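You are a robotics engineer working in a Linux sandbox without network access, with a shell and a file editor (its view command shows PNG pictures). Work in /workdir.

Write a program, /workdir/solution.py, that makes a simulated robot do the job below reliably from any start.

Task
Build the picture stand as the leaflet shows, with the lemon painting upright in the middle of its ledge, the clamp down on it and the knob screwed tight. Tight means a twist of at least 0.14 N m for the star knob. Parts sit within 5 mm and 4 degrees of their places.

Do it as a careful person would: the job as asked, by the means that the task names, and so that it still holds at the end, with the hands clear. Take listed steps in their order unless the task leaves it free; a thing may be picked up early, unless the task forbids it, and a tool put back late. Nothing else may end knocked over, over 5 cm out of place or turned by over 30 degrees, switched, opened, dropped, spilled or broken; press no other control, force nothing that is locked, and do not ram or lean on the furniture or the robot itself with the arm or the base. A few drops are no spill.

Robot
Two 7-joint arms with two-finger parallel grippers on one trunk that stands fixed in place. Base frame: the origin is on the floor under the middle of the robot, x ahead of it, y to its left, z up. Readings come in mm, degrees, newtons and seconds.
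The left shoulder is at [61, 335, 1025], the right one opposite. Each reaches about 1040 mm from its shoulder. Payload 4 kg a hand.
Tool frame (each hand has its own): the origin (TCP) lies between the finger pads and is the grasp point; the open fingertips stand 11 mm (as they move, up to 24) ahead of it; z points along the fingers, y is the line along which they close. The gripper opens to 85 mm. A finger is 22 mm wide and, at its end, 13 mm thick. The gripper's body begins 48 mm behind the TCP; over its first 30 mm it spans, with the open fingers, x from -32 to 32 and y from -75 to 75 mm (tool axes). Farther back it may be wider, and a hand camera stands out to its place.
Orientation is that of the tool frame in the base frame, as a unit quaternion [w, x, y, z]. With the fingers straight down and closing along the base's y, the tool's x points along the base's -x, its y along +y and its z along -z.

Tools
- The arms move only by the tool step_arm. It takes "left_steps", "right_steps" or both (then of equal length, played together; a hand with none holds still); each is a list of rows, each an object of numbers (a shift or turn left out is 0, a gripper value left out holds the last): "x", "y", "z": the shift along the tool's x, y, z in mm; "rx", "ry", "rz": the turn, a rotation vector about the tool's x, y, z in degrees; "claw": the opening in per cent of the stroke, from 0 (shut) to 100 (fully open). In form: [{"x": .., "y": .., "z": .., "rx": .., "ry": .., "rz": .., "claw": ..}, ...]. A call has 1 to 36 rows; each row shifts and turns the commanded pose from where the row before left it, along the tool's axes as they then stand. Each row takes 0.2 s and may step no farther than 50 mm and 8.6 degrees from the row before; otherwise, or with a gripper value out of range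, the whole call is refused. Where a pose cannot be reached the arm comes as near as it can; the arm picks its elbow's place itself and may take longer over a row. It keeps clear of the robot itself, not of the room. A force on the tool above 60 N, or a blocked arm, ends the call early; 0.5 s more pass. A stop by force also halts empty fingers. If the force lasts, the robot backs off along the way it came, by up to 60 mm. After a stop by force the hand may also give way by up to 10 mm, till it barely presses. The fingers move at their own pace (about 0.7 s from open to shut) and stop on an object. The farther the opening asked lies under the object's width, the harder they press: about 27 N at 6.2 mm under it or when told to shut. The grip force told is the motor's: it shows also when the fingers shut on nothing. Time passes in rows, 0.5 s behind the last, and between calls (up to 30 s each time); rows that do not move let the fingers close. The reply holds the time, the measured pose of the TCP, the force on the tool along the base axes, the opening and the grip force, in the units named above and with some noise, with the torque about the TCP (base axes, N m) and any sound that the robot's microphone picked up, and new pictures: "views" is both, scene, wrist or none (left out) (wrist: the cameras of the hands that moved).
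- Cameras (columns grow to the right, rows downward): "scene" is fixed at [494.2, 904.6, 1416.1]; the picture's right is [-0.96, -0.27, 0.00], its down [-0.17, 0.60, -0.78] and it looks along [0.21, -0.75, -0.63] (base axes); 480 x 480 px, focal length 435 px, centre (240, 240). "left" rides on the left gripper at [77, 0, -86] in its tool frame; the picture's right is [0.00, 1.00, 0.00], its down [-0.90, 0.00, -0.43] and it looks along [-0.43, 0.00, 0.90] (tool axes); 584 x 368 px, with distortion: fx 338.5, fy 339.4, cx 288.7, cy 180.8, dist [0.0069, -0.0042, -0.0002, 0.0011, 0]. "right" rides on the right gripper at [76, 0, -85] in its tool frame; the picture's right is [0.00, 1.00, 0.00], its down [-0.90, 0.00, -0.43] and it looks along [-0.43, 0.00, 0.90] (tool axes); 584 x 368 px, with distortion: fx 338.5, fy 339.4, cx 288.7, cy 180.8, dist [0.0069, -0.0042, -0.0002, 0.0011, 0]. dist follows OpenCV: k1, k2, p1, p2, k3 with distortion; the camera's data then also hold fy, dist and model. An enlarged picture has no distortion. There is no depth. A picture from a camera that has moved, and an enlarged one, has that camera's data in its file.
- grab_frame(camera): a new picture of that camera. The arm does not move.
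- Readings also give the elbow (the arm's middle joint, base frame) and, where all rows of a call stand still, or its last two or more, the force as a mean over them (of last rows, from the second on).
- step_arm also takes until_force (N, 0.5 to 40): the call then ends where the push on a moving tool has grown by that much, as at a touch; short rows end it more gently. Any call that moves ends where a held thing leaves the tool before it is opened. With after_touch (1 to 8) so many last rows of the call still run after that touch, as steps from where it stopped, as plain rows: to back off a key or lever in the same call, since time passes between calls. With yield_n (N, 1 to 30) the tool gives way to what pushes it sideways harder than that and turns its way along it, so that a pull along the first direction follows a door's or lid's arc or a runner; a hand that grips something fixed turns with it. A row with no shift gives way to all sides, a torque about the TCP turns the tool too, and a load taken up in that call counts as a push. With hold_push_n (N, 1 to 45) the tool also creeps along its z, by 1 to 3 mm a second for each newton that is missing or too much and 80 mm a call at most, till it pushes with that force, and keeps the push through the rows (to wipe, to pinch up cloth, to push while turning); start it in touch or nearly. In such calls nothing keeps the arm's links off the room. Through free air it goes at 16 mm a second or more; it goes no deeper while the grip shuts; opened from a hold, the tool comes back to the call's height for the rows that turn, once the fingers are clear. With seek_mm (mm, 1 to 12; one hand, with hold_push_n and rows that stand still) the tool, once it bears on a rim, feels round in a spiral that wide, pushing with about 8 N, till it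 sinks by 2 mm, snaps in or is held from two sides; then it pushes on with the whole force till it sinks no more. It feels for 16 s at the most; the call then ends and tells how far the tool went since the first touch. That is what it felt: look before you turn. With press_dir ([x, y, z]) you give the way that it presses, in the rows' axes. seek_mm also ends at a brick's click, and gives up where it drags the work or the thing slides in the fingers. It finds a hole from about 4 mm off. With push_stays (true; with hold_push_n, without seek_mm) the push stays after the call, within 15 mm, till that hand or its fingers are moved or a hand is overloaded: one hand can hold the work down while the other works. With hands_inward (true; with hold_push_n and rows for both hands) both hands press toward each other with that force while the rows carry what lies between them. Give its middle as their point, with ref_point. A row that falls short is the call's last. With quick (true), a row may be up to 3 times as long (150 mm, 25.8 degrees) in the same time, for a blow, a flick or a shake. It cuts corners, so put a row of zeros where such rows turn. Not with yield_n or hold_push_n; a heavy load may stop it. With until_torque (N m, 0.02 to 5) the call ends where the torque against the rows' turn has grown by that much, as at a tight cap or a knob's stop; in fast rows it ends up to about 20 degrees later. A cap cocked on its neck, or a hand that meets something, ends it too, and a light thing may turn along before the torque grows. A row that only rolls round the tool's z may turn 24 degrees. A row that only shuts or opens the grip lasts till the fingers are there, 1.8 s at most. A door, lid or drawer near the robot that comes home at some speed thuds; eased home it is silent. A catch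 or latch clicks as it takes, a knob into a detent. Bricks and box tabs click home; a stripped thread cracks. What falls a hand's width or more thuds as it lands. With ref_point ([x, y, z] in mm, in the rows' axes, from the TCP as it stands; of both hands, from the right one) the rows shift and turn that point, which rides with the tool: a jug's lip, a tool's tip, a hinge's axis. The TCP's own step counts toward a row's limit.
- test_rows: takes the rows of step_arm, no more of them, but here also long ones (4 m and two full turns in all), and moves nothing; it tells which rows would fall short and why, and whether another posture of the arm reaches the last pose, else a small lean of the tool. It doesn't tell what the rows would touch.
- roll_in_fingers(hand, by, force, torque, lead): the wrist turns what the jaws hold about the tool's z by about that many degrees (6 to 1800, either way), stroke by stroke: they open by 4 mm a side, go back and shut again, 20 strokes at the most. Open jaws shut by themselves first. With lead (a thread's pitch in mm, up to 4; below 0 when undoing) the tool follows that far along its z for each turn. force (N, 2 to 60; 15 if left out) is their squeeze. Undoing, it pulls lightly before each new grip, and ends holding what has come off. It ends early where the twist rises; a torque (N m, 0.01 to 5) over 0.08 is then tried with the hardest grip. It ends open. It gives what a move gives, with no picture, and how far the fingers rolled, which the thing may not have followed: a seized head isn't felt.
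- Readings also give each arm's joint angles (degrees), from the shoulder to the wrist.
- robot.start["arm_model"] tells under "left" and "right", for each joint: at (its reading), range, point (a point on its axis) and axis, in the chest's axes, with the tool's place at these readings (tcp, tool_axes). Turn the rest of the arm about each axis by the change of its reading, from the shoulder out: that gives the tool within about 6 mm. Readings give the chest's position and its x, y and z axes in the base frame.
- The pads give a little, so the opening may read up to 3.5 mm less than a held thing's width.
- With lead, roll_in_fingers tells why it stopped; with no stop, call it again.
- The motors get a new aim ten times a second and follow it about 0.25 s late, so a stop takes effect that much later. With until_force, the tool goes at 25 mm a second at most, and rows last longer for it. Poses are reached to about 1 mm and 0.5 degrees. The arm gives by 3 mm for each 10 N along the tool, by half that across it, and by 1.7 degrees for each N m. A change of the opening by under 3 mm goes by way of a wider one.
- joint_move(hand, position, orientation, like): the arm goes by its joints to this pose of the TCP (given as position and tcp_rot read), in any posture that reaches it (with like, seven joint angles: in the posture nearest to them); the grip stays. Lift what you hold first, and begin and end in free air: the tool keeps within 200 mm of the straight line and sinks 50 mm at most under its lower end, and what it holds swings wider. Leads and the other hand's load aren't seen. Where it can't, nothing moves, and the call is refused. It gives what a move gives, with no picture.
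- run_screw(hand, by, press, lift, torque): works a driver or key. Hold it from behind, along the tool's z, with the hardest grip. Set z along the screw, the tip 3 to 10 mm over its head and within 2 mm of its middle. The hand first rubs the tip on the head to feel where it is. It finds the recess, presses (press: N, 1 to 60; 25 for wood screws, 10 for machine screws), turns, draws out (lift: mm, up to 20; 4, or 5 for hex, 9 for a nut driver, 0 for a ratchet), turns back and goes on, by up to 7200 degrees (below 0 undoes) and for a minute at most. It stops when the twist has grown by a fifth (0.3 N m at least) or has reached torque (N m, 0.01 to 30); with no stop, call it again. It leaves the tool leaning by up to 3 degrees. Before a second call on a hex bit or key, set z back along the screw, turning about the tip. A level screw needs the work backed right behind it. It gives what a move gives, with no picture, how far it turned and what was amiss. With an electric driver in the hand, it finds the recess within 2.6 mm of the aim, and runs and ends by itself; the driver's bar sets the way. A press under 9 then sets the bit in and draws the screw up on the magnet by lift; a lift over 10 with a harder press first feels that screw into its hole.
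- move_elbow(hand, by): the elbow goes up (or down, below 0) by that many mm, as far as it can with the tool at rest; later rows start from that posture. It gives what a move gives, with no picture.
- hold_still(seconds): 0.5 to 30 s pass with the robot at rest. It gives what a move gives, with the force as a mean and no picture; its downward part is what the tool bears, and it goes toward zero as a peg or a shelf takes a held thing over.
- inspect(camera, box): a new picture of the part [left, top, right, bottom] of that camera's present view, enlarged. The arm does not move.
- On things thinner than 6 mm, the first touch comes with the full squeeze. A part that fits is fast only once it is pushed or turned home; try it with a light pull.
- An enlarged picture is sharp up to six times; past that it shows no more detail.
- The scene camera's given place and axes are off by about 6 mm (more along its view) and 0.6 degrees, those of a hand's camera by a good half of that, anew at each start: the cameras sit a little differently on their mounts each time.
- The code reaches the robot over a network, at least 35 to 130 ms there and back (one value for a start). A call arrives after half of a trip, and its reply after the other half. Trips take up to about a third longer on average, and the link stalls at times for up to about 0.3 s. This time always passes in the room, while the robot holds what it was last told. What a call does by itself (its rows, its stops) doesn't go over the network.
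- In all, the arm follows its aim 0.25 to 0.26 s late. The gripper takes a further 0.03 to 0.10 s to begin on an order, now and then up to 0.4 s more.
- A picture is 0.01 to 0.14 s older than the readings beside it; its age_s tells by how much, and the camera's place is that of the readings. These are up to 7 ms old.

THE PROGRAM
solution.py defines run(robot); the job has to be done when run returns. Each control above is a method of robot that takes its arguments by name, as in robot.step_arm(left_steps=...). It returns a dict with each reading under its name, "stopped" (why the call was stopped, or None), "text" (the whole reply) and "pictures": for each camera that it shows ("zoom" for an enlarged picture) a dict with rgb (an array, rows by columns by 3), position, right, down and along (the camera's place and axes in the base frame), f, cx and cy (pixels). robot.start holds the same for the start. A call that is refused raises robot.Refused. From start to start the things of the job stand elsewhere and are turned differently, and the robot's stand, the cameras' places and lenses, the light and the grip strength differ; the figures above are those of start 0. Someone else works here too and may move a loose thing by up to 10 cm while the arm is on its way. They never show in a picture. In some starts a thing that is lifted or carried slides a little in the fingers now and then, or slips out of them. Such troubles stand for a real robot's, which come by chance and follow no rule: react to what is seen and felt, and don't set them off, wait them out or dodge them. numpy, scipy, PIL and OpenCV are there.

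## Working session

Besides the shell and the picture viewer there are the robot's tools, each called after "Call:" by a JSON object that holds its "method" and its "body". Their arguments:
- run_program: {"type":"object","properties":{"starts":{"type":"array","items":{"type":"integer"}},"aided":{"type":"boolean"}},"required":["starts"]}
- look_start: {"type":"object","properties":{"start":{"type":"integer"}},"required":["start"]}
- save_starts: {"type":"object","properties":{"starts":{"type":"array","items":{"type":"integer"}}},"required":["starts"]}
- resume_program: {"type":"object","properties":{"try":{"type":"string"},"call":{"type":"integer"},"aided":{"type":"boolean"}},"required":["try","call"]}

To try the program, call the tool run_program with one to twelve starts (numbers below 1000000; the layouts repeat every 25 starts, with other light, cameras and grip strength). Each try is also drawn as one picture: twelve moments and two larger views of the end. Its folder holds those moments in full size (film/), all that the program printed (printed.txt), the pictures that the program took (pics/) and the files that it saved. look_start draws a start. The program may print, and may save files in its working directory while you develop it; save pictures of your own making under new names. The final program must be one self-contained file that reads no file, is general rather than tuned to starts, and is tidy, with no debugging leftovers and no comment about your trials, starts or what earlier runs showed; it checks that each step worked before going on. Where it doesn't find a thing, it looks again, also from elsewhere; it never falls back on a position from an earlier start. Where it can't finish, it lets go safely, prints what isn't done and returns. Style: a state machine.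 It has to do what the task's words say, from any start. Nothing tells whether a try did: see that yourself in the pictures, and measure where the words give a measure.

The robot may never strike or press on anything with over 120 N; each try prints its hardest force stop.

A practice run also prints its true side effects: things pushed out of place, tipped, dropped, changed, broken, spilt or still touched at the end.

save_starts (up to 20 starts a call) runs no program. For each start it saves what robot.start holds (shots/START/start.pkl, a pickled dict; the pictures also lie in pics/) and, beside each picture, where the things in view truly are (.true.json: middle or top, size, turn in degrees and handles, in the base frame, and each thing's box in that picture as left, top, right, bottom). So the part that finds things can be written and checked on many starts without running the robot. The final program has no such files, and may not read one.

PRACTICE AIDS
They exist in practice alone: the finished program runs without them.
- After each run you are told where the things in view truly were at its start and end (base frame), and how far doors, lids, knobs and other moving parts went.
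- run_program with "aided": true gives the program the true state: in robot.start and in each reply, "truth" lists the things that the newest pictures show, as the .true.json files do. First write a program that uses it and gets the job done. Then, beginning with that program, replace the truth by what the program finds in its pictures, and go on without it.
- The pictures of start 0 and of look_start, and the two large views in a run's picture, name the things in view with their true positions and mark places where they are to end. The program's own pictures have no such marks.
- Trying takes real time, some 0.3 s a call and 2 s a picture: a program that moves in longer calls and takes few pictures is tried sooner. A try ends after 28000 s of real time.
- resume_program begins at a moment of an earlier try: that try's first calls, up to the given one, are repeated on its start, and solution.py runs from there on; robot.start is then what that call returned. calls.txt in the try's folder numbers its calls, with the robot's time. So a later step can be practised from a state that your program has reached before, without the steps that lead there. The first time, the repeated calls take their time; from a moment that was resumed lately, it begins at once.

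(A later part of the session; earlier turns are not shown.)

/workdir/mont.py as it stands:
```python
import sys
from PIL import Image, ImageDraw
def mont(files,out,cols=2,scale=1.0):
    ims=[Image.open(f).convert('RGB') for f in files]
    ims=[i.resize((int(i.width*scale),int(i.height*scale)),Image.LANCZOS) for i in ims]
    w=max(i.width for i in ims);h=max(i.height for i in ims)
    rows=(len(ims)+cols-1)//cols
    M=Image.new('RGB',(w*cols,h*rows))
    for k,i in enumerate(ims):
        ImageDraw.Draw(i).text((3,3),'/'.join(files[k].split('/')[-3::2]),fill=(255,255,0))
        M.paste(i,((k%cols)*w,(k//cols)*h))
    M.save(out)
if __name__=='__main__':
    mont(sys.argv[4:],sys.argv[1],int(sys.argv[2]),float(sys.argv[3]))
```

```bash
cd /workdir; cat dev/n_hands.py
```

```text
# ------------------------------------------------------------ handling parts

NUDGES = ((0.0, 0.0), (0.0, 0.0), (0.0, -0.9), (0.0, 0.9), (0.9, 0.0), (-0.9, 0.0))
LIGHT_PUSH = 2.5
ON_THE_MAST = ("ledge", "rail", "clamp")
TENON_TOP = 18.0
ROLLING_HAND = Boxes.of([(-60, 60, -60, 60, -160, -100)], 45.0)
THREAD = 10.3
TORQUE = 0.35
FINGERS_OFF_CLAMP = 27.5


class Hands:
    """Takes parts, lays them down and fits them."""

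    def __init__(self, cell, eyes):
        self.cell, self.eyes, self.parts = cell, eyes, cell.parts

    def make_way(self, arm, track):
        """Parks the other arm if it stands near the track."""
        other, sweep = self.cell.rig.other(arm), swept(arm, track)
        if gap(other.boxes().at(np.eye(4)[None]), sweep, 60.0)[0] < 60.0:
            self.cell.park(other, sweep)

    def check_grip(self, plan):
        if not plan.width - 4.5 < plan.arm.opening < plan.width + 4.5:
            raise BadHold(f"the fingers stand at {plan.arm.opening:.0f} mm on the {plan.part.name}")

    def approach(self, plan):
        """Brings the open fingers round the part; returns the rest of the tool's path."""
        arm, part, planned = plan.arm, plan.part, plan.part.pose
        self.make_way(arm, plan.take_track)
        self.cell.travel(arm, plan.take_track[0])
        arm.grip(plan.opening)
        arm.way_out = [arm.pose]
        for k in (1, 2):
            self.still_there(part, arm)
            path = part.pose @ inv(planned) @ plan.take_path
            if arm.line(path[k], pace=4.0, rest=2, until_force=6.0):
                self.cell.lose(part)
                raise Trouble(f"the fingers met something on their way to the {part.name}")
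        self.still_there(part, arm)
        path = part.pose @ inv(planned) @ plan.take_path[2:]
        if difference(arm.pose, path[0])[0] > 0.8:
            arm.line(path[0], pace=2.0, until_force=6.0)
        return path[1:]

    def still_there(self, part, arm):
        if not self.eyes.confirm(part, [self.cell.picture(arm)]):
            self.cell.lose(part)
            raise Trouble(f"the {part.name} is no longer where it was")

    def grasp(self, plan):
        """Closes the fingers on the part; returns the rest of the tool's path."""
        arm, part = plan.arm, plan.part
        path = self.approach(plan)
        arm.grip(0.0)
        self.check_grip(plan)
        arm.load, part.hold, part.stuck = part, inv(plan.grasp), False
        return path

    def take(self, plan):
        arm, path = plan.arm, self.grasp(plan)
        arm.way_out = list(path)
        if arm.line(path[0], pace=4.0, until_force=16.0) or arm.line(path[1], pace=8.0):
            raise Trouble(f"the {plan.part.name} did not come up")
        arm.way_out = []
        self.check_grip(plan)

    def take_again(self, plan):
        """Takes hold of a part that is stuck on its way to its seat."""
        self.grasp(plan)
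        plan.arm.way_out = [self.tool_at(plan.arm, plan.part.entry + 32.0)]
        self.watch_over(plan)

    def draw_near(self, plan):
        """Slides the painting in its rest to where it can be lifted out upright."""
        arm, painting, rest = plan.arm, plan.part, self.parts["rest"]
        planned = painting.pose
        path = self.approach(plan)
        path[2:] = stood_up(painting.pose) @ inv(painting.pose) @ path[2:]
        goal, self.cell.touched = stood_up(painting.pose) @ inv(planned) @ plan.way[-1], rest_under(painting.pose)

        def go(poses, opening):
            stopped = arm.line(*poses, pace=3.0, until_force=10.0)
            arm.way_out = [arm.pose @ shift(z=-55.0)]
            if stopped:
                self.cell.lose(painting)
                raise Trouble("the painting's rest does not slide")
            arm.grip(opening)

        go(path[:1], plan.width + 26.0)
        go(path[1:2], plan.width + 13.0)
        go(path[2:3], 0.0)
        self.check_grip(plan)
        go(raised(path[3:8], 0.7), plan.width + 13.0)
        go(path[8:9], plan.width + 26.0)
        go(path[9:10], plan.opening)
        arm.line(*path[10:], pace=4.0, until_force=8.0)
        arm.way_out, painting.pose, rest.pose = [], goal, rest_under(goal)
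        self.still_there(painting, arm)
        self.cell.note_rest(rest_under(painting.pose))

    def rake(self, plan):
        """Draws the part nearer with the fingertips; it then has to be found anew."""
        arm, part = plan.arm, plan.part
        path = self.approach(plan)
        stopped = arm.line(*path[:-2], pace=3.0, until_force=10.0)
        part.pose = moved(part.pose, (arm.pose - path[0])[:3, 3])
        self.cell.lose(part, upset=part.name != "base")
        clear = moved(arm.pose, 5.0 * unit((path[0] - path[-3])[:3, 3]))
        arm.way_out = [clear @ shift(z=-60.0)]
        if arm.line(clear, *arm.way_out, pace=4.0, until_force=8.0) or stopped:
            raise Trouble(f"the {part.name} does not slide freely")
        arm.way_out = []

    def push_back(self, plan):
        """Pushes the empty rest toward its place and looks where it has got to."""
        arm, rest, path = plan.arm, plan.part, plan.take_path
        self.make_way(arm, plan.take_track)
        self.cell.travel(arm, plan.take_track[0])
        arm.grip(0.0)
        stopped = arm.line(path[2], pace=4.0, until_force=5.0) or arm.line(*path[3:-2], pace=2.5, until_force=8.0)
        arm.line(arm.pose @ shift(z=-60.0), pace=8.0)
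        arm.grip(60.0)
        pictures, step = [self.cell.picture(arm)], inv(rest.pose) @ plan.way[-1]
        guesses = [rest.pose @ shift(y=a * step[1, 3]) @ turn(EZ, b * heading(step))
                   for a, b in itertools.product((0.0, 0.4, 0.7, 1.0, 1.3), (0.0, 0.5, 0.8, 1.1, 1.4, 1.7))]
        body = max((refit(rest, T, pictures, self.cell.things(rest), 9.0) for T in guesses),
                   key=lambda body: body.support + body.weakest)
        dev_confirm(self.eyes, rest, body, pictures)  # DEV
        self.cell.touched = rest.pose
        self.cell.note_rest(body.pose if borne_out(body) else plan.way[-1])
        if stopped:
            raise Trouble("the painting's rest cannot be pushed back")

    def let_go(self, plan):
        """Opens the fingers and draws them back."""
        arm, part, tool = plan.arm, plan.part, raised(plan.arm.pose, 1.0)
        part.pose, part.hold, arm.load = arm.pose @ part.hold, None, None
        arm.way_out = [raised(tool, 2.0) @ shift(z=-back) for back in (25.0, 60.0)]
        arm.grip(plan.width + SLACK)
        arm.aim = arm.pose
        if arm.line(tool, tool @ shift(z=-25.0), pace=4.0, until_force=6.0) or arm.line(arm.way_out[-1], pace=10.0):
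            raise Trouble(f"the fingers caught on something when leaving the {part.name}")
        arm.way_out = []

    def back_out(self, plan):
        """After a trouble: notes a part that has left the fingers, and takes the hand into free air."""
        arm, part = plan.arm, plan.part
        arm.wait(1.0)
        if arm.load and arm.opening < (plan.width - 4.5 if arm.way_out else 3.0):
            part.pose, arm.load = arm.pose @ part.hold, None
            self.cell.lose(part, upset=True)
            arm.way_out = [arm.pose @ shift(z=-60.0)] if arm.way_out else []
        if arm.way_out and not arm.load and arm.opening < plan.opening - 3.0:
            arm.grip(plan.opening)
        way, arm.way_out, arm.aim = arm.way_out, [], arm.pose
        if way:
            arm.line(*way, pace=4.0, until_force=15.0)

    def sights(self, plan):
        """The points that the other hand's camera should have in view while the part is put in place."""
        part = plan.part
        if not plan.fits:
            return np.concatenate([part.shape.boxes.at(T).corners() for T in (plan.way[0], plan.way[-1])])
        sides = np.array(list(itertools.product((-1, 1), (-1, 1), (0, 1)))) * (32.0, 22.0, 25.0)
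        return np.concatenate([apply(self.aim_of(part, h), sides) for h in (2.0, part.entry + 8.0)]
                              + [self.joint_points(part, part.entry / 2)])

    def sweep(self, plan):
        """The room that the arm takes up while it puts the part in place."""
        groups = [swept(plan.arm, plan.put_track, plan.width + SLACK)]
        if plan.fits and plan.part.name == "knob":
            groups.append(ROLLING_HAND.at(plan.way[-1] @ plan.grasp))
        return Boxes.join(groups)

    def watch_over(self, plan):
        """Takes the other hand's camera to where it sees the part being put in place; tells whether it could."""
        across = (plan.way[-1] @ plan.grasp)[:3, 1]
        if plan.fits and plan.part.name == "knob":
            across = self.parts["base"].pose[:3, 0]
        return self.eyes.watch(self.cell.rig.other(plan.arm), self.sights(plan),
                               lambda direction: 1.0 - abs(direction @ across), self.sweep(plan))

    def bring(self, plan):
        """Brings the held part to the start of its way, with the other hand's camera watching."""
        arm, eye = plan.arm, self.cell.rig.other(plan.arm)
        watching = self.watch_over(plan) and eye.pose[:3, 3].tolist()
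        if not watching:
            self.make_way(arm, plan.put_track)
        elif plan.fits:
            self.eyes.measure([self.cell.picture(eye)])
        self.cell.travel(arm, plan.put_track[0])
        self.check_grip(plan)
        if not watching or np.linalg.norm(eye.pose[:3, 3] - watching) > 20.0:
            self.watch_over(plan)

    def set_down(self, plan):
        arm, part, place = plan.arm, plan.part, plan.way[-1]
        part.hold = self.eyes.rough_hold(arm, arm.pose, [self.cell.picture(a) for a in self.cell.arms])
        self.check_slide(plan)
        tool, arm.way_out = place @ inv(part.hold), [arm.pose]
        arm.settle(raised(tool, LIFT - 5.0))
        if arm.line(raised(tool, 6.0), pace=4.0, until_force=5.0):
            raise Trouble(f"the {part.name} did not come down on the table")
        arm.line(raised(tool, -5.0), pace=1.0, until_force=3.0)
        self.check_grip(plan)
        self.let_go(plan)
        part.pose = place
        if not self.eyes.confirm(part, [self.cell.picture(a) for a in self.cell.arms]):
            self.cell.lose(part, upset=True)

    def set_in_block(self, plan):
        """Stands the knob in the hole of its block."""
        arm, knob, block, eye = plan.arm, plan.part, self.parts["block"], self.cell.rig.other(plan.arm)

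        def tool_at(*place):
            aim = block.pose @ IN_BLOCK @ shift(*place)
            return aim @ turn(EZ, heading(inv(aim) @ arm.pose @ knob.hold)) @ inv(knob.hold)

        def look():
            points = apply(block.pose, list(itertools.product((-35.0, 35.0), (-35.0, 35.0), (0.0, 70.0))))
            pictures = [self.cell.picture(arm), self.cell.picture(eye), self.cell.picture(eye, points)]
            self.eyes.measure(pictures, arm, holder=block)

        look()
        arm.way_out = [arm.pose]
        for x, y in NUDGES:
            arm.settle(tool_at(0.0, 0.0, STUD + 8.0))
            look()
            arm.settle(tool_at(x, y, STUD + 3.0))
            arm.line(tool_at(x, y, 0.5), pace=0.5, until_force=2.5)
            self.check_grip(plan)
            height = (inv(block.pose @ IN_BLOCK) @ arm.pose @ knob.hold)[2, 3]
            print("    in block", round(height, 1), arm.force)  # DEV
            if height < 5.0:
                self.let_go(plan)
                return self.eyes.place(knob, knob.pose)
        raise Trouble("the knob does not go into its block")

    def put_back(self, plan):
        """Lowers the part, however it sits in the fingers, where it was taken from."""
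        arm = plan.arm
        self.make_way(arm, plan.take_track)
        self.cell.travel(arm, plan.take_track[-1])
        arm.way_out = [arm.pose]
        arm.line(raised(arm.pose, -LIFT - 12.0), pace=2.0, until_force=4.0)
        self.let_go(plan)
        self.cell.lose(plan.part, upset=True)

    def check_slide(self, plan):
        distance, angle = difference(inv(plan.part.hold), plan.grasp)
        if distance > 9.0 or angle > 7.0:
            raise Trouble(f"the {plan.part.name} has slid in the fingers")

    def aim_of(self, part, height):
        """The pose that the part should have at a height over its seat, on the stand as last measured."""
        beam, parts = self.parts["base"].pose @ BEAM, self.parts
        if part.name == "knob":
            return parts["clamp"].pose @ INSERT @ shift(z=height)
        if part.name == "painting":
            ledge = frame(parts["ledge"].pose[:3, 3], beam[:3, :3])
            yaw = heading(inv(beam) @ parts["ledge"].pose)
            return ledge @ turn(EZ, yaw) @ part.seat @ shift(0.0, -np.interp(height, (12, 30), (0.4, 4.0)), height)
        if part.name not in ON_THE_MAST:
            return beam @ part.seat @ shift(z=height)
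        mast = parts["mast"].pose @ shift(z=MORTISE)
        mast = mast @ turn(EZ, -heading(inv(beam) @ mast))
        if part.name == "ledge":
            mast = between(beam, mast, np.interp(height, (170.0, 230.0), (0.0, 1.0)))
        aim = mast @ part.seat @ shift(z=height)
        if part.name == "rail" and height < 40.0:
            right, left = (apply(inv(aim) @ parts[name].pose, 181.0 * EZ) for name in ("right post", "left post"))
            yaw = np.degrees(np.arctan2(*(right - left)[1::-1]))
            aim = aim @ shift(*(right + left)[:2] / 2) @ turn(EZ, yaw)
        return aim

    def joint_points(self, part, height):
        """Points round the joint that the part meets next, when it is at that height."""
        wide = part.name == "painting" or (part.name in ("ledge", "rail") and height < part.entry)
        x = 112.0 if wide else 34.0
        return apply(self.aim_of(part, height), list(itertools.product((-x, x), (-22.0, 22.0), (-35.0, 30.0))))

    def height_of(self, arm):
        part = arm.load
        return (inv(self.aim_of(part, 0.0)) @ arm.pose @ part.hold)[2, 3]

    def look_at_joint(self, plan, twice=False):
        """Measures the stand and the held part; twice, the other hand also looks from a second side."""
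        arm, eye = plan.arm, self.cell.rig.other(plan.arm)
        points = self.joint_points(plan.part, self.height_of(arm))
        pictures = [self.cell.picture(arm), self.cell.picture(eye), self.cell.picture(eye, points)]
        first = unit(points.mean(0) - pictures[1].pose[:3, 3])
        if twice and self.eyes.watch(eye, points, lambda d: (d @ first) ** 2, self.sweep(plan)):
            pictures += [self.cell.picture(eye), self.cell.picture(eye, points)]
        self.eyes.measure(pictures, arm)

    def relabel(self, plan):
        """Names the held part's sides so that it ends at its seat, not at a twin of it."""
        part, tool = plan.part, plan.way[-1] @ plan.grasp
        seat = self.parts["base"].pose @ BEAM @ part.seat
        twin = min(part.twins, key=lambda twin: difference(tool @ part.hold @ twin, seat)[1])
        part.hold, plan.grasp, plan.way = part.hold @ twin, inv(twin) @ plan.grasp, [T @ twin for T in plan.way]

    def tool_at(self, arm, height, x=0.0, y=0.0, yaw=0.0):
        """The tool pose that has the held part at a height over its seat, and a little off if so asked."""
        return self.aim_of(arm.load, height) @ shift(x, y) @ turn(EZ, yaw) @ inv(arm.load.hold)

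    def lower(self, plan, height, pace, force):
        """Lowers the held part along its way; tells whether it got to that height unhindered."""
        arm, start = plan.arm, self.height_of(plan.arm)
        goals = [self.tool_at(arm, h) for h in np.linspace(start, height, int(abs(start - height) / 20.0) + 3)[1:]]
        stopped = arm.line(*goals, pace=pace, until_force=force)
        arm.take_up(self.aim_of(plan.part, 0.0)[:3, 2])
        self.check_grip(plan)
        print("    at", plan.part.name, round(self.height_of(arm), 1), bool(stopped), arm.force)  # DEV
        return not stopped

    def feel_in(self, plan, mouth):
        """Circles wider and wider under a light push till the part sinks past the mouth; tells whether it did."""
        arm, angles = plan.arm, np.linspace(0.0, 2.0 * np.pi, 13)
        down = -arm.pose[:3, :3].T @ self.aim_of(plan.part, 0.0)[:3, 2]
        for radius in (0.8, 1.3, 1.8, 2.3, 2.8):
            height = self.height_of(arm)
            circle = [self.tool_at(arm, height, radius * np.cos(a), radius * np.sin(a), 0.3 * radius * np.sin(2.0 * a))
                      for a in angles + 4.0 * radius]
            arm.line(*circle, self.tool_at(arm, height), hold_push_n=LIGHT_PUSH, press_dir=down.tolist())
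            self.check_grip(plan)
            print("    felt", radius, round(self.height_of(arm), 1), arm.force)  # DEV
            if self.height_of(arm) < mouth - 5.0:
                return True
        return False

    def pass_mouth(self, plan, mouth):
        """Takes the part from over the mouth of a joint into it, looking anew whenever it is held up."""
        arm, close_fit = plan.arm, mouth < 30.0 and plan.part.name != "painting"
        for attempt in range(4):
            arm.settle(self.tool_at(arm, mouth + 8.0))
            self.look_at_joint(plan, twice=close_fit or attempt > 0)
            self.check_slide(plan)
            arm.settle(self.tool_at(arm, mouth + 3.5))
            if self.lower(plan, mouth - (7.0 if close_fit else 20.0), 0.5 if close_fit else 1.0, 3.5):
                return
            if self.feel_in(plan, mouth if close_fit else mouth - 13.0):
                return
            up = self.aim_of(plan.part, 0.0)[:3, 2]
            arm.line(moved(arm.pose, (mouth + 8.0 - self.height_of(arm)) * up), pace=2.0)
        raise Trouble(f"the {plan.part.name} does not go in")

    def insert(self, plan):
        """Lowers the held part through each of its joints to its seat."""
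        arm, part = plan.arm, plan.part
        self.relabel(plan)
        self.look_at_joint(plan)
        self.check_slide(plan)
        arm.way_out = [self.tool_at(arm, part.entry + 9.0), self.tool_at(arm, part.entry + 32.0)]
        for mouth in [part.entry] + [TENON_TOP] * (part.name == "rail"):
            if self.height_of(arm) > mouth - 5.0:
                if mouth < part.entry:
                    self.slide_to(plan, mouth + 8.0)
                self.pass_mouth(plan, mouth)
        self.slide_to(plan, 0.0)

    def slide_to(self, plan, height):
        """Slides the part on down to a height; where it binds, it is lined up anew."""
        arm = plan.arm
        for attempt in range(5):
            free = self.height_of(arm) < height + 8.0 or self.lower(plan, height + 4.0, 2.0, 6.0)
            if free or self.height_of(arm) < height + 9.0:
                self.lower(plan, height if height else -2.5, 0.7, 5.0)
            felt = self.height_of(arm) - height
            if height and felt < 3.0:
                return
            try:
                self.look_at_joint(plan)
            except BadHold:
                if felt > 3.0:
                    raise
            aside, _, seen = (inv(self.aim_of(plan.part, height)) @ arm.pose @ plan.part.hold)[:3, 3]
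            if max(min(seen, (felt + seen) / 2), 0.7 * abs(aside)) < 2.0 + 0.6 * attempt:
                return
            self.check_slide(plan)
            arm.line(self.tool_at(arm, self.height_of(arm) + 2.0), pace=1.0, until_force=6.0)
        raise Trouble(f"the {plan.part.name} does not go home")

    def on_axis(self, arm, height, roll=0.0):
        """The tool pose that holds the knob in line with the insert, rolled on from how it is now."""
        aim = self.aim_of(arm.load, height)
        return aim @ turn(EZ, heading(inv(aim) @ arm.pose @ arm.load.hold) - roll) @ inv(arm.load.hold)

    def start_thread(self, plan):
        """Sets the knob's stud into the insert and turns it till the thread holds it against a light pull."""
        arm = plan.arm
        self.look_at_joint(plan)
        self.check_slide(plan)
        arm.way_out = [arm.pose]
        for x, y in NUDGES:
            arm.line(self.on_axis(arm, 14.0), pace=3.0, until_force=8.0)
            arm.line(*(self.on_axis(arm, 14.0, roll) for roll in np.linspace(0.0, -160.0 - arm.roll, 16)))
            arm.way_out = [arm.pose]
            for height in (8.0, 3.0):
                arm.settle(self.on_axis(arm, height))
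                self.look_at_joint(plan)
            nudge = self.aim_of(arm.load, 0.0)[:3, :3] @ (x, y, 0.0)
            arm.settle(moved(self.on_axis(arm, 2.5), nudge))
            stopped = arm.line(moved(self.on_axis(arm, -4.0), nudge), pace=0.4, until_force=2.5)
            self.check_grip(plan)
            print("    touch", bool(stopped), round(self.height_of(arm), 1), arm.force)  # DEV
            if stopped and self.height_of(arm) > -2.5:
                continue
            for _ in range(2):
                arm.line(*(self.on_axis(arm, self.height_of(arm), roll) for roll in np.linspace(0.0, 160.0, 28)[1:]),
                         hold_push_n=3.0)
            print("    turned", round(self.height_of(arm), 1), arm.force)  # DEV
            held = arm.line(arm.pose @ shift(z=-5.0), pace=0.4, until_force=4.5)
            self.look_at_joint(plan)
            print("    pull", bool(held), round(self.height_of(arm), 1), arm.force)  # DEV
            if self.height_of(arm) < -3.5:
                return
        raise Trouble("the knob's thread does not take")

    def knob_height(self, arm):
        """Looks how far the stud's tip stands over the mouth of the insert."""
        knob, eye = self.parts["knob"], self.cell.rig.other(arm)
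        points = self.joint_points(knob, 0.0)
        pictures = [self.cell.picture(arm), self.cell.picture(eye), self.cell.picture(eye, points)]
        poses = [self.aim_of(knob, height) @ turn(EZ, roll) for height in (-6.0, -9.5) for roll in (0, 15, 30, 45)]
        bodies = [Body(knob.shape, T, Freedom(T, (1.5, 1.5, 3.0, 0.5, 0.5, 10.0))) for T in poses]
        for body in bodies:
            fit_bodies([body], pictures, self.cell.things(knob), 4.0)
        knob.pose = max(bodies, key=lambda body: body.support + body.weakest).pose
        if not borne_out(self.eyes.measure(pictures)[knob]):
            self.cell.lose(knob, upset=True)
            raise Trouble("the knob is not to be seen in the clamp")
        return (inv(self.aim_of(knob, 0.0)) @ knob.pose)[2, 3]

    def leave_in_thread(self, plan):
        arm, knob = plan.arm, plan.part
        knob.pose, knob.hold, knob.fitted, arm.load = arm.pose @ knob.hold, None, True, None
        arm.way_out = [arm.pose @ shift(z=-60.0)]
        arm.grip(plan.width + SLACK)

    def tighten(self, plan):
        """Rolls the knob on in the fingers till it bears on the mast with the torque asked."""
        arm, knob = plan.arm, plan.part
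        if not arm.way_out:
            self.watch_over(plan)
            self.cell.travel(arm, plan.put_track[-1])
        self.knob_height(arm)
        for _ in range(8):
            axis = self.aim_of(knob, FINGERS_OFF_CLAMP + fingertip(plan.width))
            star = apply(inv(axis) @ knob.pose, STAR[1] * EZ)
            tool = tool_frame(apply(axis, star * (1, 1, 0)), -axis[:3, 2], arm.pose[:3, 1])
            arm.way_out = [tool @ shift(z=-60.0)]
            if arm.line(tool, pace=3.0, until_force=6.0):
                raise Trouble("the fingers met something on their way to the knob")
            stopped = arm.rig.call("roll_in_fingers", hand=arm.name, by=900.0, force=15.0, torque=TORQUE, lead=0.1)
            arm.aim, arm.way_out = arm.pose, [arm.pose @ shift(z=-60.0)]
            height = self.knob_height(arm)
            print("    height", round(height, 2), stopped)  # DEV
            if stopped and "torque" in stopped and height < 1.5 - THREAD:
                arm.line(*arm.way_out, pace=4.0, until_force=6.0)
                arm.way_out = []
                return
        raise Trouble("the knob does not come tight")

    def check_seat(self, part):
        """Looks whether the part that was just let go sits at its place."""
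        part.pose = settled(part, self.parts["base"].pose)[0]
        body = self.eyes.measure([self.cell.picture(arm) for arm in self.cell.arms], fresh=[part])[part]
        print("    seated", part.name, np.round(difference(part.pose, self.parts["base"].pose @ BEAM @ part.seat), 1))  # DEV
        if not (borne_out(body) and self.eyes.in_place(part, part.pose)):
            self.cell.lose(part, upset=True)
            raise Trouble(f"the {part.name} is not seen at its place")
```

```bash
cd /workdir; P=runs/034_start50/pics; python3 mont.py /tmp/m.png 4 0.62 $P/463_right.png $P/470_right.png $P/478_left.png $P/484_right.png $P/485_left.png $P/486_zoom.png $P/490_left.png $P/494_left.png $P/497_left.png $P/501_left.png $P/506_left.png $P/510_left.png $P/513_left.png $P/516_left.png $P/519_left.png $P/523_left.png $P/526_left.png $P/529_left.png $P/532_left.png $P/535_left.png
```

```text
(no output)
```

View /tmp/m.png

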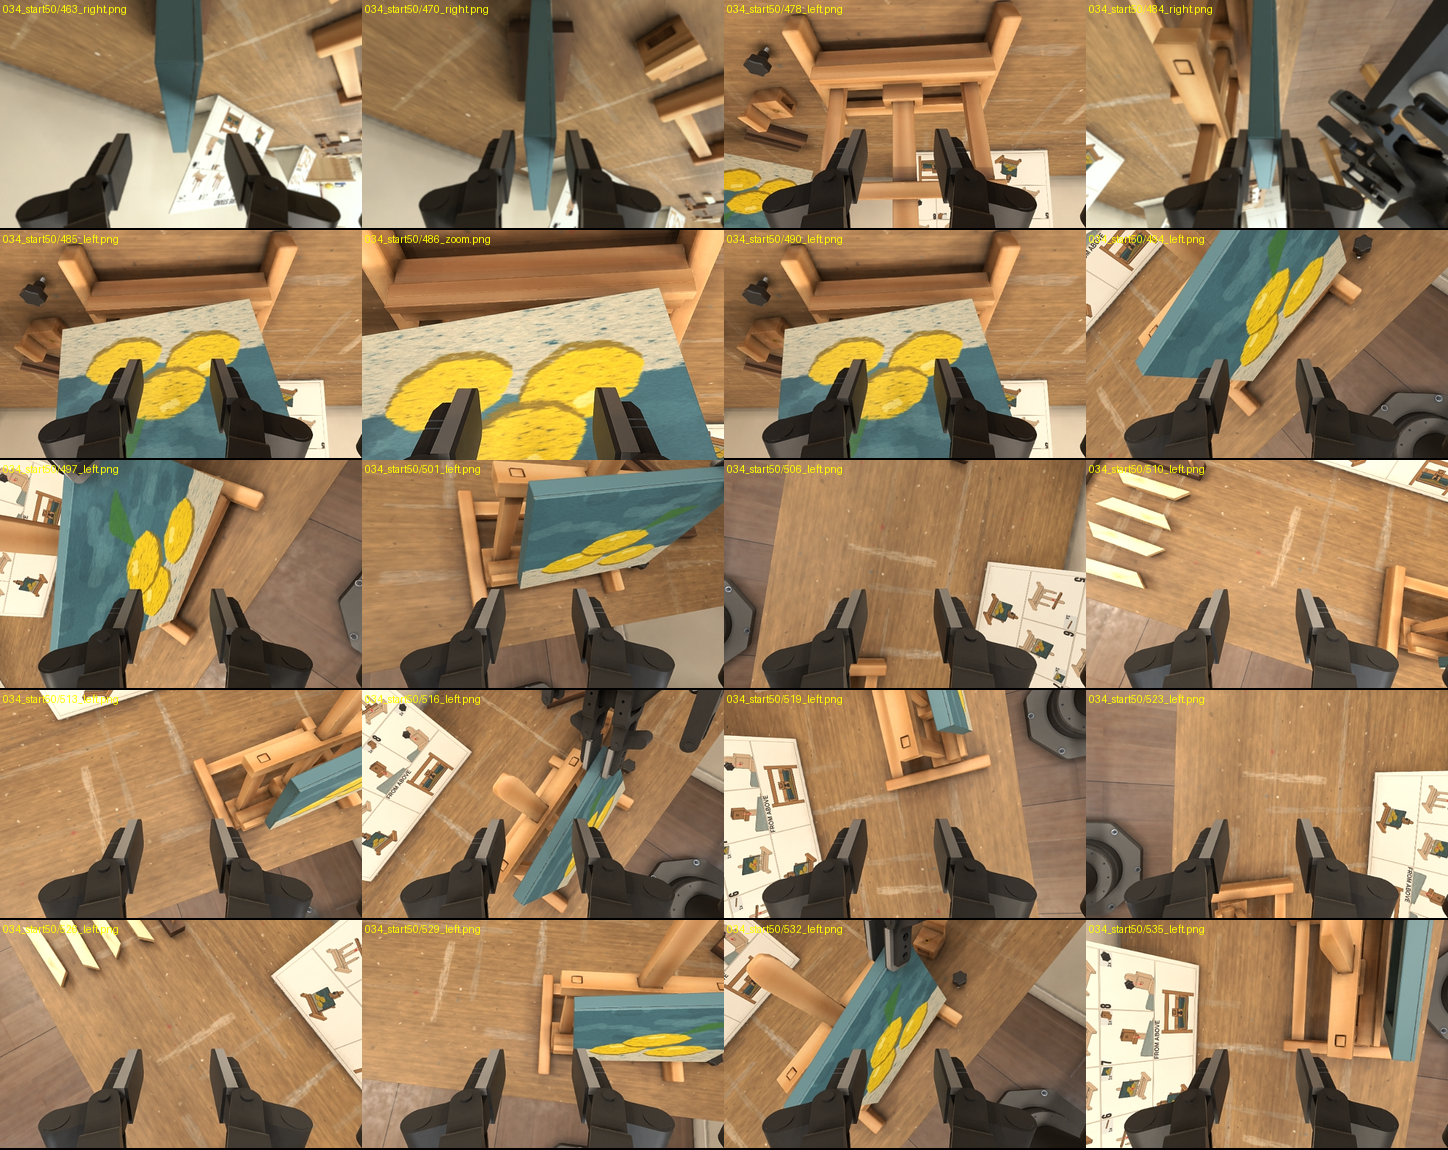

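```bash
cd /workdir; cat dev/k_cell.py
```

```text
# ---------------------------------------------------------- the work place

SURVEY = {"right": (((730, -110), 20, 76, 90), ((680, -400), -40, 66, 140), ((720, -310), -5, 72, 180),
                    ((730, -40), 30, 70, 200), ((730, -300), 0, 76, 270)),
          "left": (((700, 470), 5, 76, 90), ((690, 520), 15, 72, 165), ((720, 260), -10, 72, 180),
                   ((720, 60), -35, 70, 210), ((730, 200), -10, 76, 270))}
RESTING_PLACES = ((400, 300, 1090), (340, 270, 1150), (420, 330, 1300), (380, 520, 1150))


def swept(arm, track, opening=85.0):
    """Boxes of the arm at the postures of a track."""
    tools, points = arm.kin.forward(track[np.unique(np.linspace(0, len(track) - 1, 4).astype(int))])
    limbs = limb_boxes(arm.kin, points)
    return Boxes.join([limbs.item(i) for i in range(len(tools))] + [hand_boxes(opening).at(T) for T in tools])


def views(target, distance, azimuth, elevation, rolls):
    """Tool poses whose camera looks at the target, a little above the fingers in its picture."""
    z, x = rot(EZ, azimuth) @ rot(EY, elevation) @ EX, rot(EZ, azimuth) @ EY
    camera = frame(np.asarray(target) - distance * z, np.stack([x, np.cross(z, x), z], 1))
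    return np.array([camera @ turn(EZ, roll) @ turn(EX, -5.0) @ inv(CAMERA_MOUNT) for roll in rolls])


class Room:
    """The table and what bounds it; cautious until it has been seen."""

    def __init__(self):
        self.table, self.front, self.wall = TABLE_HEIGHT, 440.0, -450.0
        self.leaflet, self.leaflet_half = shift(900.0, 300.0), 400.0
        self.clutter = 200.0

    def place_leaflet(self, foot):
        """From points on the near outline of its white sheet, most of which lie on its foot."""
        fits = []
        for angle in np.arange(-30.0, 30.5, 1.0):
            local = foot @ rot(EZ, angle)[:2, :2]
            near = np.percentile(local[:, 0], 8)
            fits.append(((np.abs(local[:, 0] - near) < 6.0).sum(), angle, near))
        count, angle, near = max(fits)
        if count > 50:
            local = foot @ rot(EZ, angle)[:2, :2]
            along = local[local[:, 0] < near + 15.0, 1]
            self.leaflet = turn(EZ, angle) @ shift(near - 5.0, (along.min() + along.max()) / 2)
            self.leaflet_half = max(np.ptp(along) / 2 + 15.0, 450.0 - np.ptp(along) / 2)

    def boxes(self):
        top, half = self.table, self.leaflet_half
        leaflet = Boxes.of([(x, 300, -half, half, top, top + z) for x, z in ((0, 70), (25, 150), (55, 285))])
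        return Boxes.join([leaflet.at(self.leaflet),
                           Boxes.of([(self.front, 1400, -900, 1600, top - 60, top + self.clutter),
                                     (-600, 1400, self.wall - 200, self.wall, 0, 2600),
                                     (self.front, 1400, self.wall + 1260, 1600, top, top + 70)])])


class Cell:
    """The robot among the things: free moves and pictures.

    Drawn is how far the robot has moved the painting's rest from its place, and touched is where the rest
    stood before a move that is not yet counted in that.
    """

    def __init__(self, robot):
        self.rig = Rig(robot)
        self.arms = list(self.rig.arms.values())
        self.room = Room()
        self.parts = make_parts()
        self.drawn, self.touched = np.eye(4), None
        self.rng = np.random.default_rng(0)

    def known(self, *without):
        """The parts that stand or lie at known places."""
        return [part for part in self.parts.values()
                if part.pose is not None and part.hold is None and part not in without]

    def things(self, *without):
        return Boxes.join(part.boxes() for part in self.known(*without))

    def lose(self, part, upset=False):
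        """Notes that the part has to be looked for; upset, it may lie on any side."""
        if not upset and in_its_rest(part, part.pose):
            self.parts["rest"].pose = None
        part.last_seen, part.pose, part.hold = apply(part.pose, part.shape.middle), None, None
        part.fitted, part.stuck, part.upset = False, False, part.upset or upset or part.name == "knob"

    def note_rest(self, pose):
        if self.touched is not None:
            self.drawn, self.touched = self.drawn @ inv(self.touched) @ pose, None
        self.parts["rest"].pose = pose

    def obstacles(self, *without):
        return Boxes.join([self.room.boxes(), self.things(*without)])

    def space(self, arm):
        load = arm.load.shape.boxes.at(arm.load.hold) if arm.load else None
        return Space(arm.kin, self.obstacles(), Boxes.join([TRUNK, self.rig.other(arm).boxes()]), arm.opening, load)

    def risk(self, a, b):
        """How bad it would be for a part to fall between the places a and b; 1 at the least."""
        (x, y, z), room = np.moveaxis((a + b) / 2, -1, 0), self.room
        inside = np.minimum(np.minimum(x - room.front, 900.0 - x), np.minimum(y - room.wall, 720.0 - y))
        risk = 1.0 + (z - room.table) / 150.0 + np.maximum(110.0 - inside, 0.0) / 15.0
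        for part in (self.parts["base"], self.parts["painting"]):
            if part.pose is not None and part.hold is None:
                risk += np.maximum(170.0 - np.hypot(x - part.pose[0, 3], y - part.pose[1, 3]), 0.0) / 40.0
        return risk

    def way_to(self, arm, q, straight=True):
        """Joint waypoints to the posture q, or None; a load stays low and over the table if it can."""
        space, start, path = self.space(arm), arm.joints, None
        if arm.load and np.abs(q - start).max() > 15.0:
            path = space.carrying(start, q, apply(arm.load.hold, arm.load.shape.middle), self.risk, self.rng)
        for space.brink in ([self.room.front] if arm.load else []) + [-np.inf]:
            path = path or space.route(start, q, self.rng, straight)
        return path and [leg for a, b in zip([start] + path, path) for leg in space.legs(a, b)]

    def reach(self, arm, q):
        """Moves through free air to the posture q; tells whether there was a way."""
        for attempt in range(5):
            way = self.way_to(arm, q, attempt < 2)
            if way is None:
                return False
            if all(arm.swing(leg) for leg in way):
                return True
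        return False

    def travel(self, arm, q):
        """Reaches the posture q, with the other arm parked first if need be."""
        if not self.reach(arm, q):
            self.park(self.rig.other(arm), swept(arm, np.linspace(arm.joints, q, 4)))
            if not self.reach(arm, q):
                raise Trouble(f"no free way for the {arm.name} arm")

    def go_to_any(self, arm, poses, costs=0.0, keep_clear=None):
        """Travels to the best of the poses; tells whether one could be reached."""
        space, costs = self.space(arm), np.broadcast_to(costs, len(poses))
        if keep_clear is not None:
            space.robot = Boxes.join([space.robot, keep_clear])
        near = np.flatnonzero(space.within_reach(poses))
        near, failed = near[np.argsort(costs[near])], []
        for some in np.split(near, np.arange(150, len(near), 150)):
            index, q, swivel, _ = space.postures(poses[some], 8.0)
            cost = (costs[some][index] + 0.25 * np.abs(swivel)
                    + 0.4 * np.linalg.norm((q - arm.joints) * JOINT_COST, axis=1))
            for batch in np.split(q[np.argsort(cost)], np.arange(300, len(q), 300)):
                for goal in batch[space.clearance(batch) >= 25.0] if len(batch) else ():
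                    if all(np.abs(goal - other).max() > 40.0 for other in failed):
                        if self.reach(arm, goal):
                            return True
                        failed.append(goal)
                    if len(failed) == 2:
                        return False
        return False

    def picture(self, arm, points=None):
        """A picture of the arm's camera, enlarged about the points if some are given."""
        arm.steady()
        robot, box = self.rig.robot, None
        if points is not None:
            c = apply(inv(arm.pose @ arm.mount), points)
            pixels = LENS[1:] + LENS[0] * c[:, :2] / np.maximum(c[:, 2:], 20.0)
            low, high = np.maximum(pixels.min(0), 0), np.minimum(pixels.max(0), PICTURE_SIZE)
            share = max(((high - low) / PICTURE_SIZE).max(), 1 / 6)
            if share < 0.85:
                corner = np.clip((low + high - share * PICTURE_SIZE) / 2, 0, (1 - share) * PICTURE_SIZE)
                box = np.r_[corner, corner + share * PICTURE_SIZE].tolist()
        if box is None:
            data = robot.grab_frame(camera=arm.name)["pictures"][arm.name]
        else:
            data = robot.inspect(camera=arm.name, box=box)["pictures"]["zoom"]
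        fingers = finger_boxes(arm.opening).at(arm.pose).grown(2.0)
        return Picture(data, arm, arm.pose[:3, 3], Boxes.join([fingers, self.rig.other(arm).boxes(False)]))

    def park(self, arm, keep_clear=None):
        """Takes the arm back from the table's middle, unless it holds a part."""
        side = 1.0 if arm.name == "left" else -1.0
        poses = np.array([tool_frame((x, side * y, z), rot(EY, -lean) @ -EZ, rot(EZ, roll) @ EY)
                          for x, y, z in RESTING_PLACES for lean in (0, 25, 60) for roll in range(0, 360, 45)])
        costs = np.repeat(25.0 * np.arange(len(RESTING_PLACES)), 24)
        return not arm.load and (self.go_to_any(arm, poses, costs, keep_clear) or self.go_to_any(arm, poses, costs))

    def survey(self, arm, variety=0.0):
        """Pictures of the arm's side of the table from several places; variety scatters them."""
        pictures = []
        for (x, y), azimuth, elevation, roll in SURVEY[arm.name]:
            x, y, azimuth = (x, y, azimuth) + variety * self.rng.uniform(-1.0, 1.0, 3) * (80.0, 60.0, 30.0)
            turns = np.array([0, 20, -20, 40, -40])
            poses = np.concatenate([views((x, y, self.room.table), distance, azimuth, elevation, roll + turns)
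                                    for distance in (460.0, 520.0)])
            if self.go_to_any(arm, poses, np.r_[np.abs(turns), np.abs(turns) + 15]):
                pictures.append(self.picture(arm))
        return pictures
```

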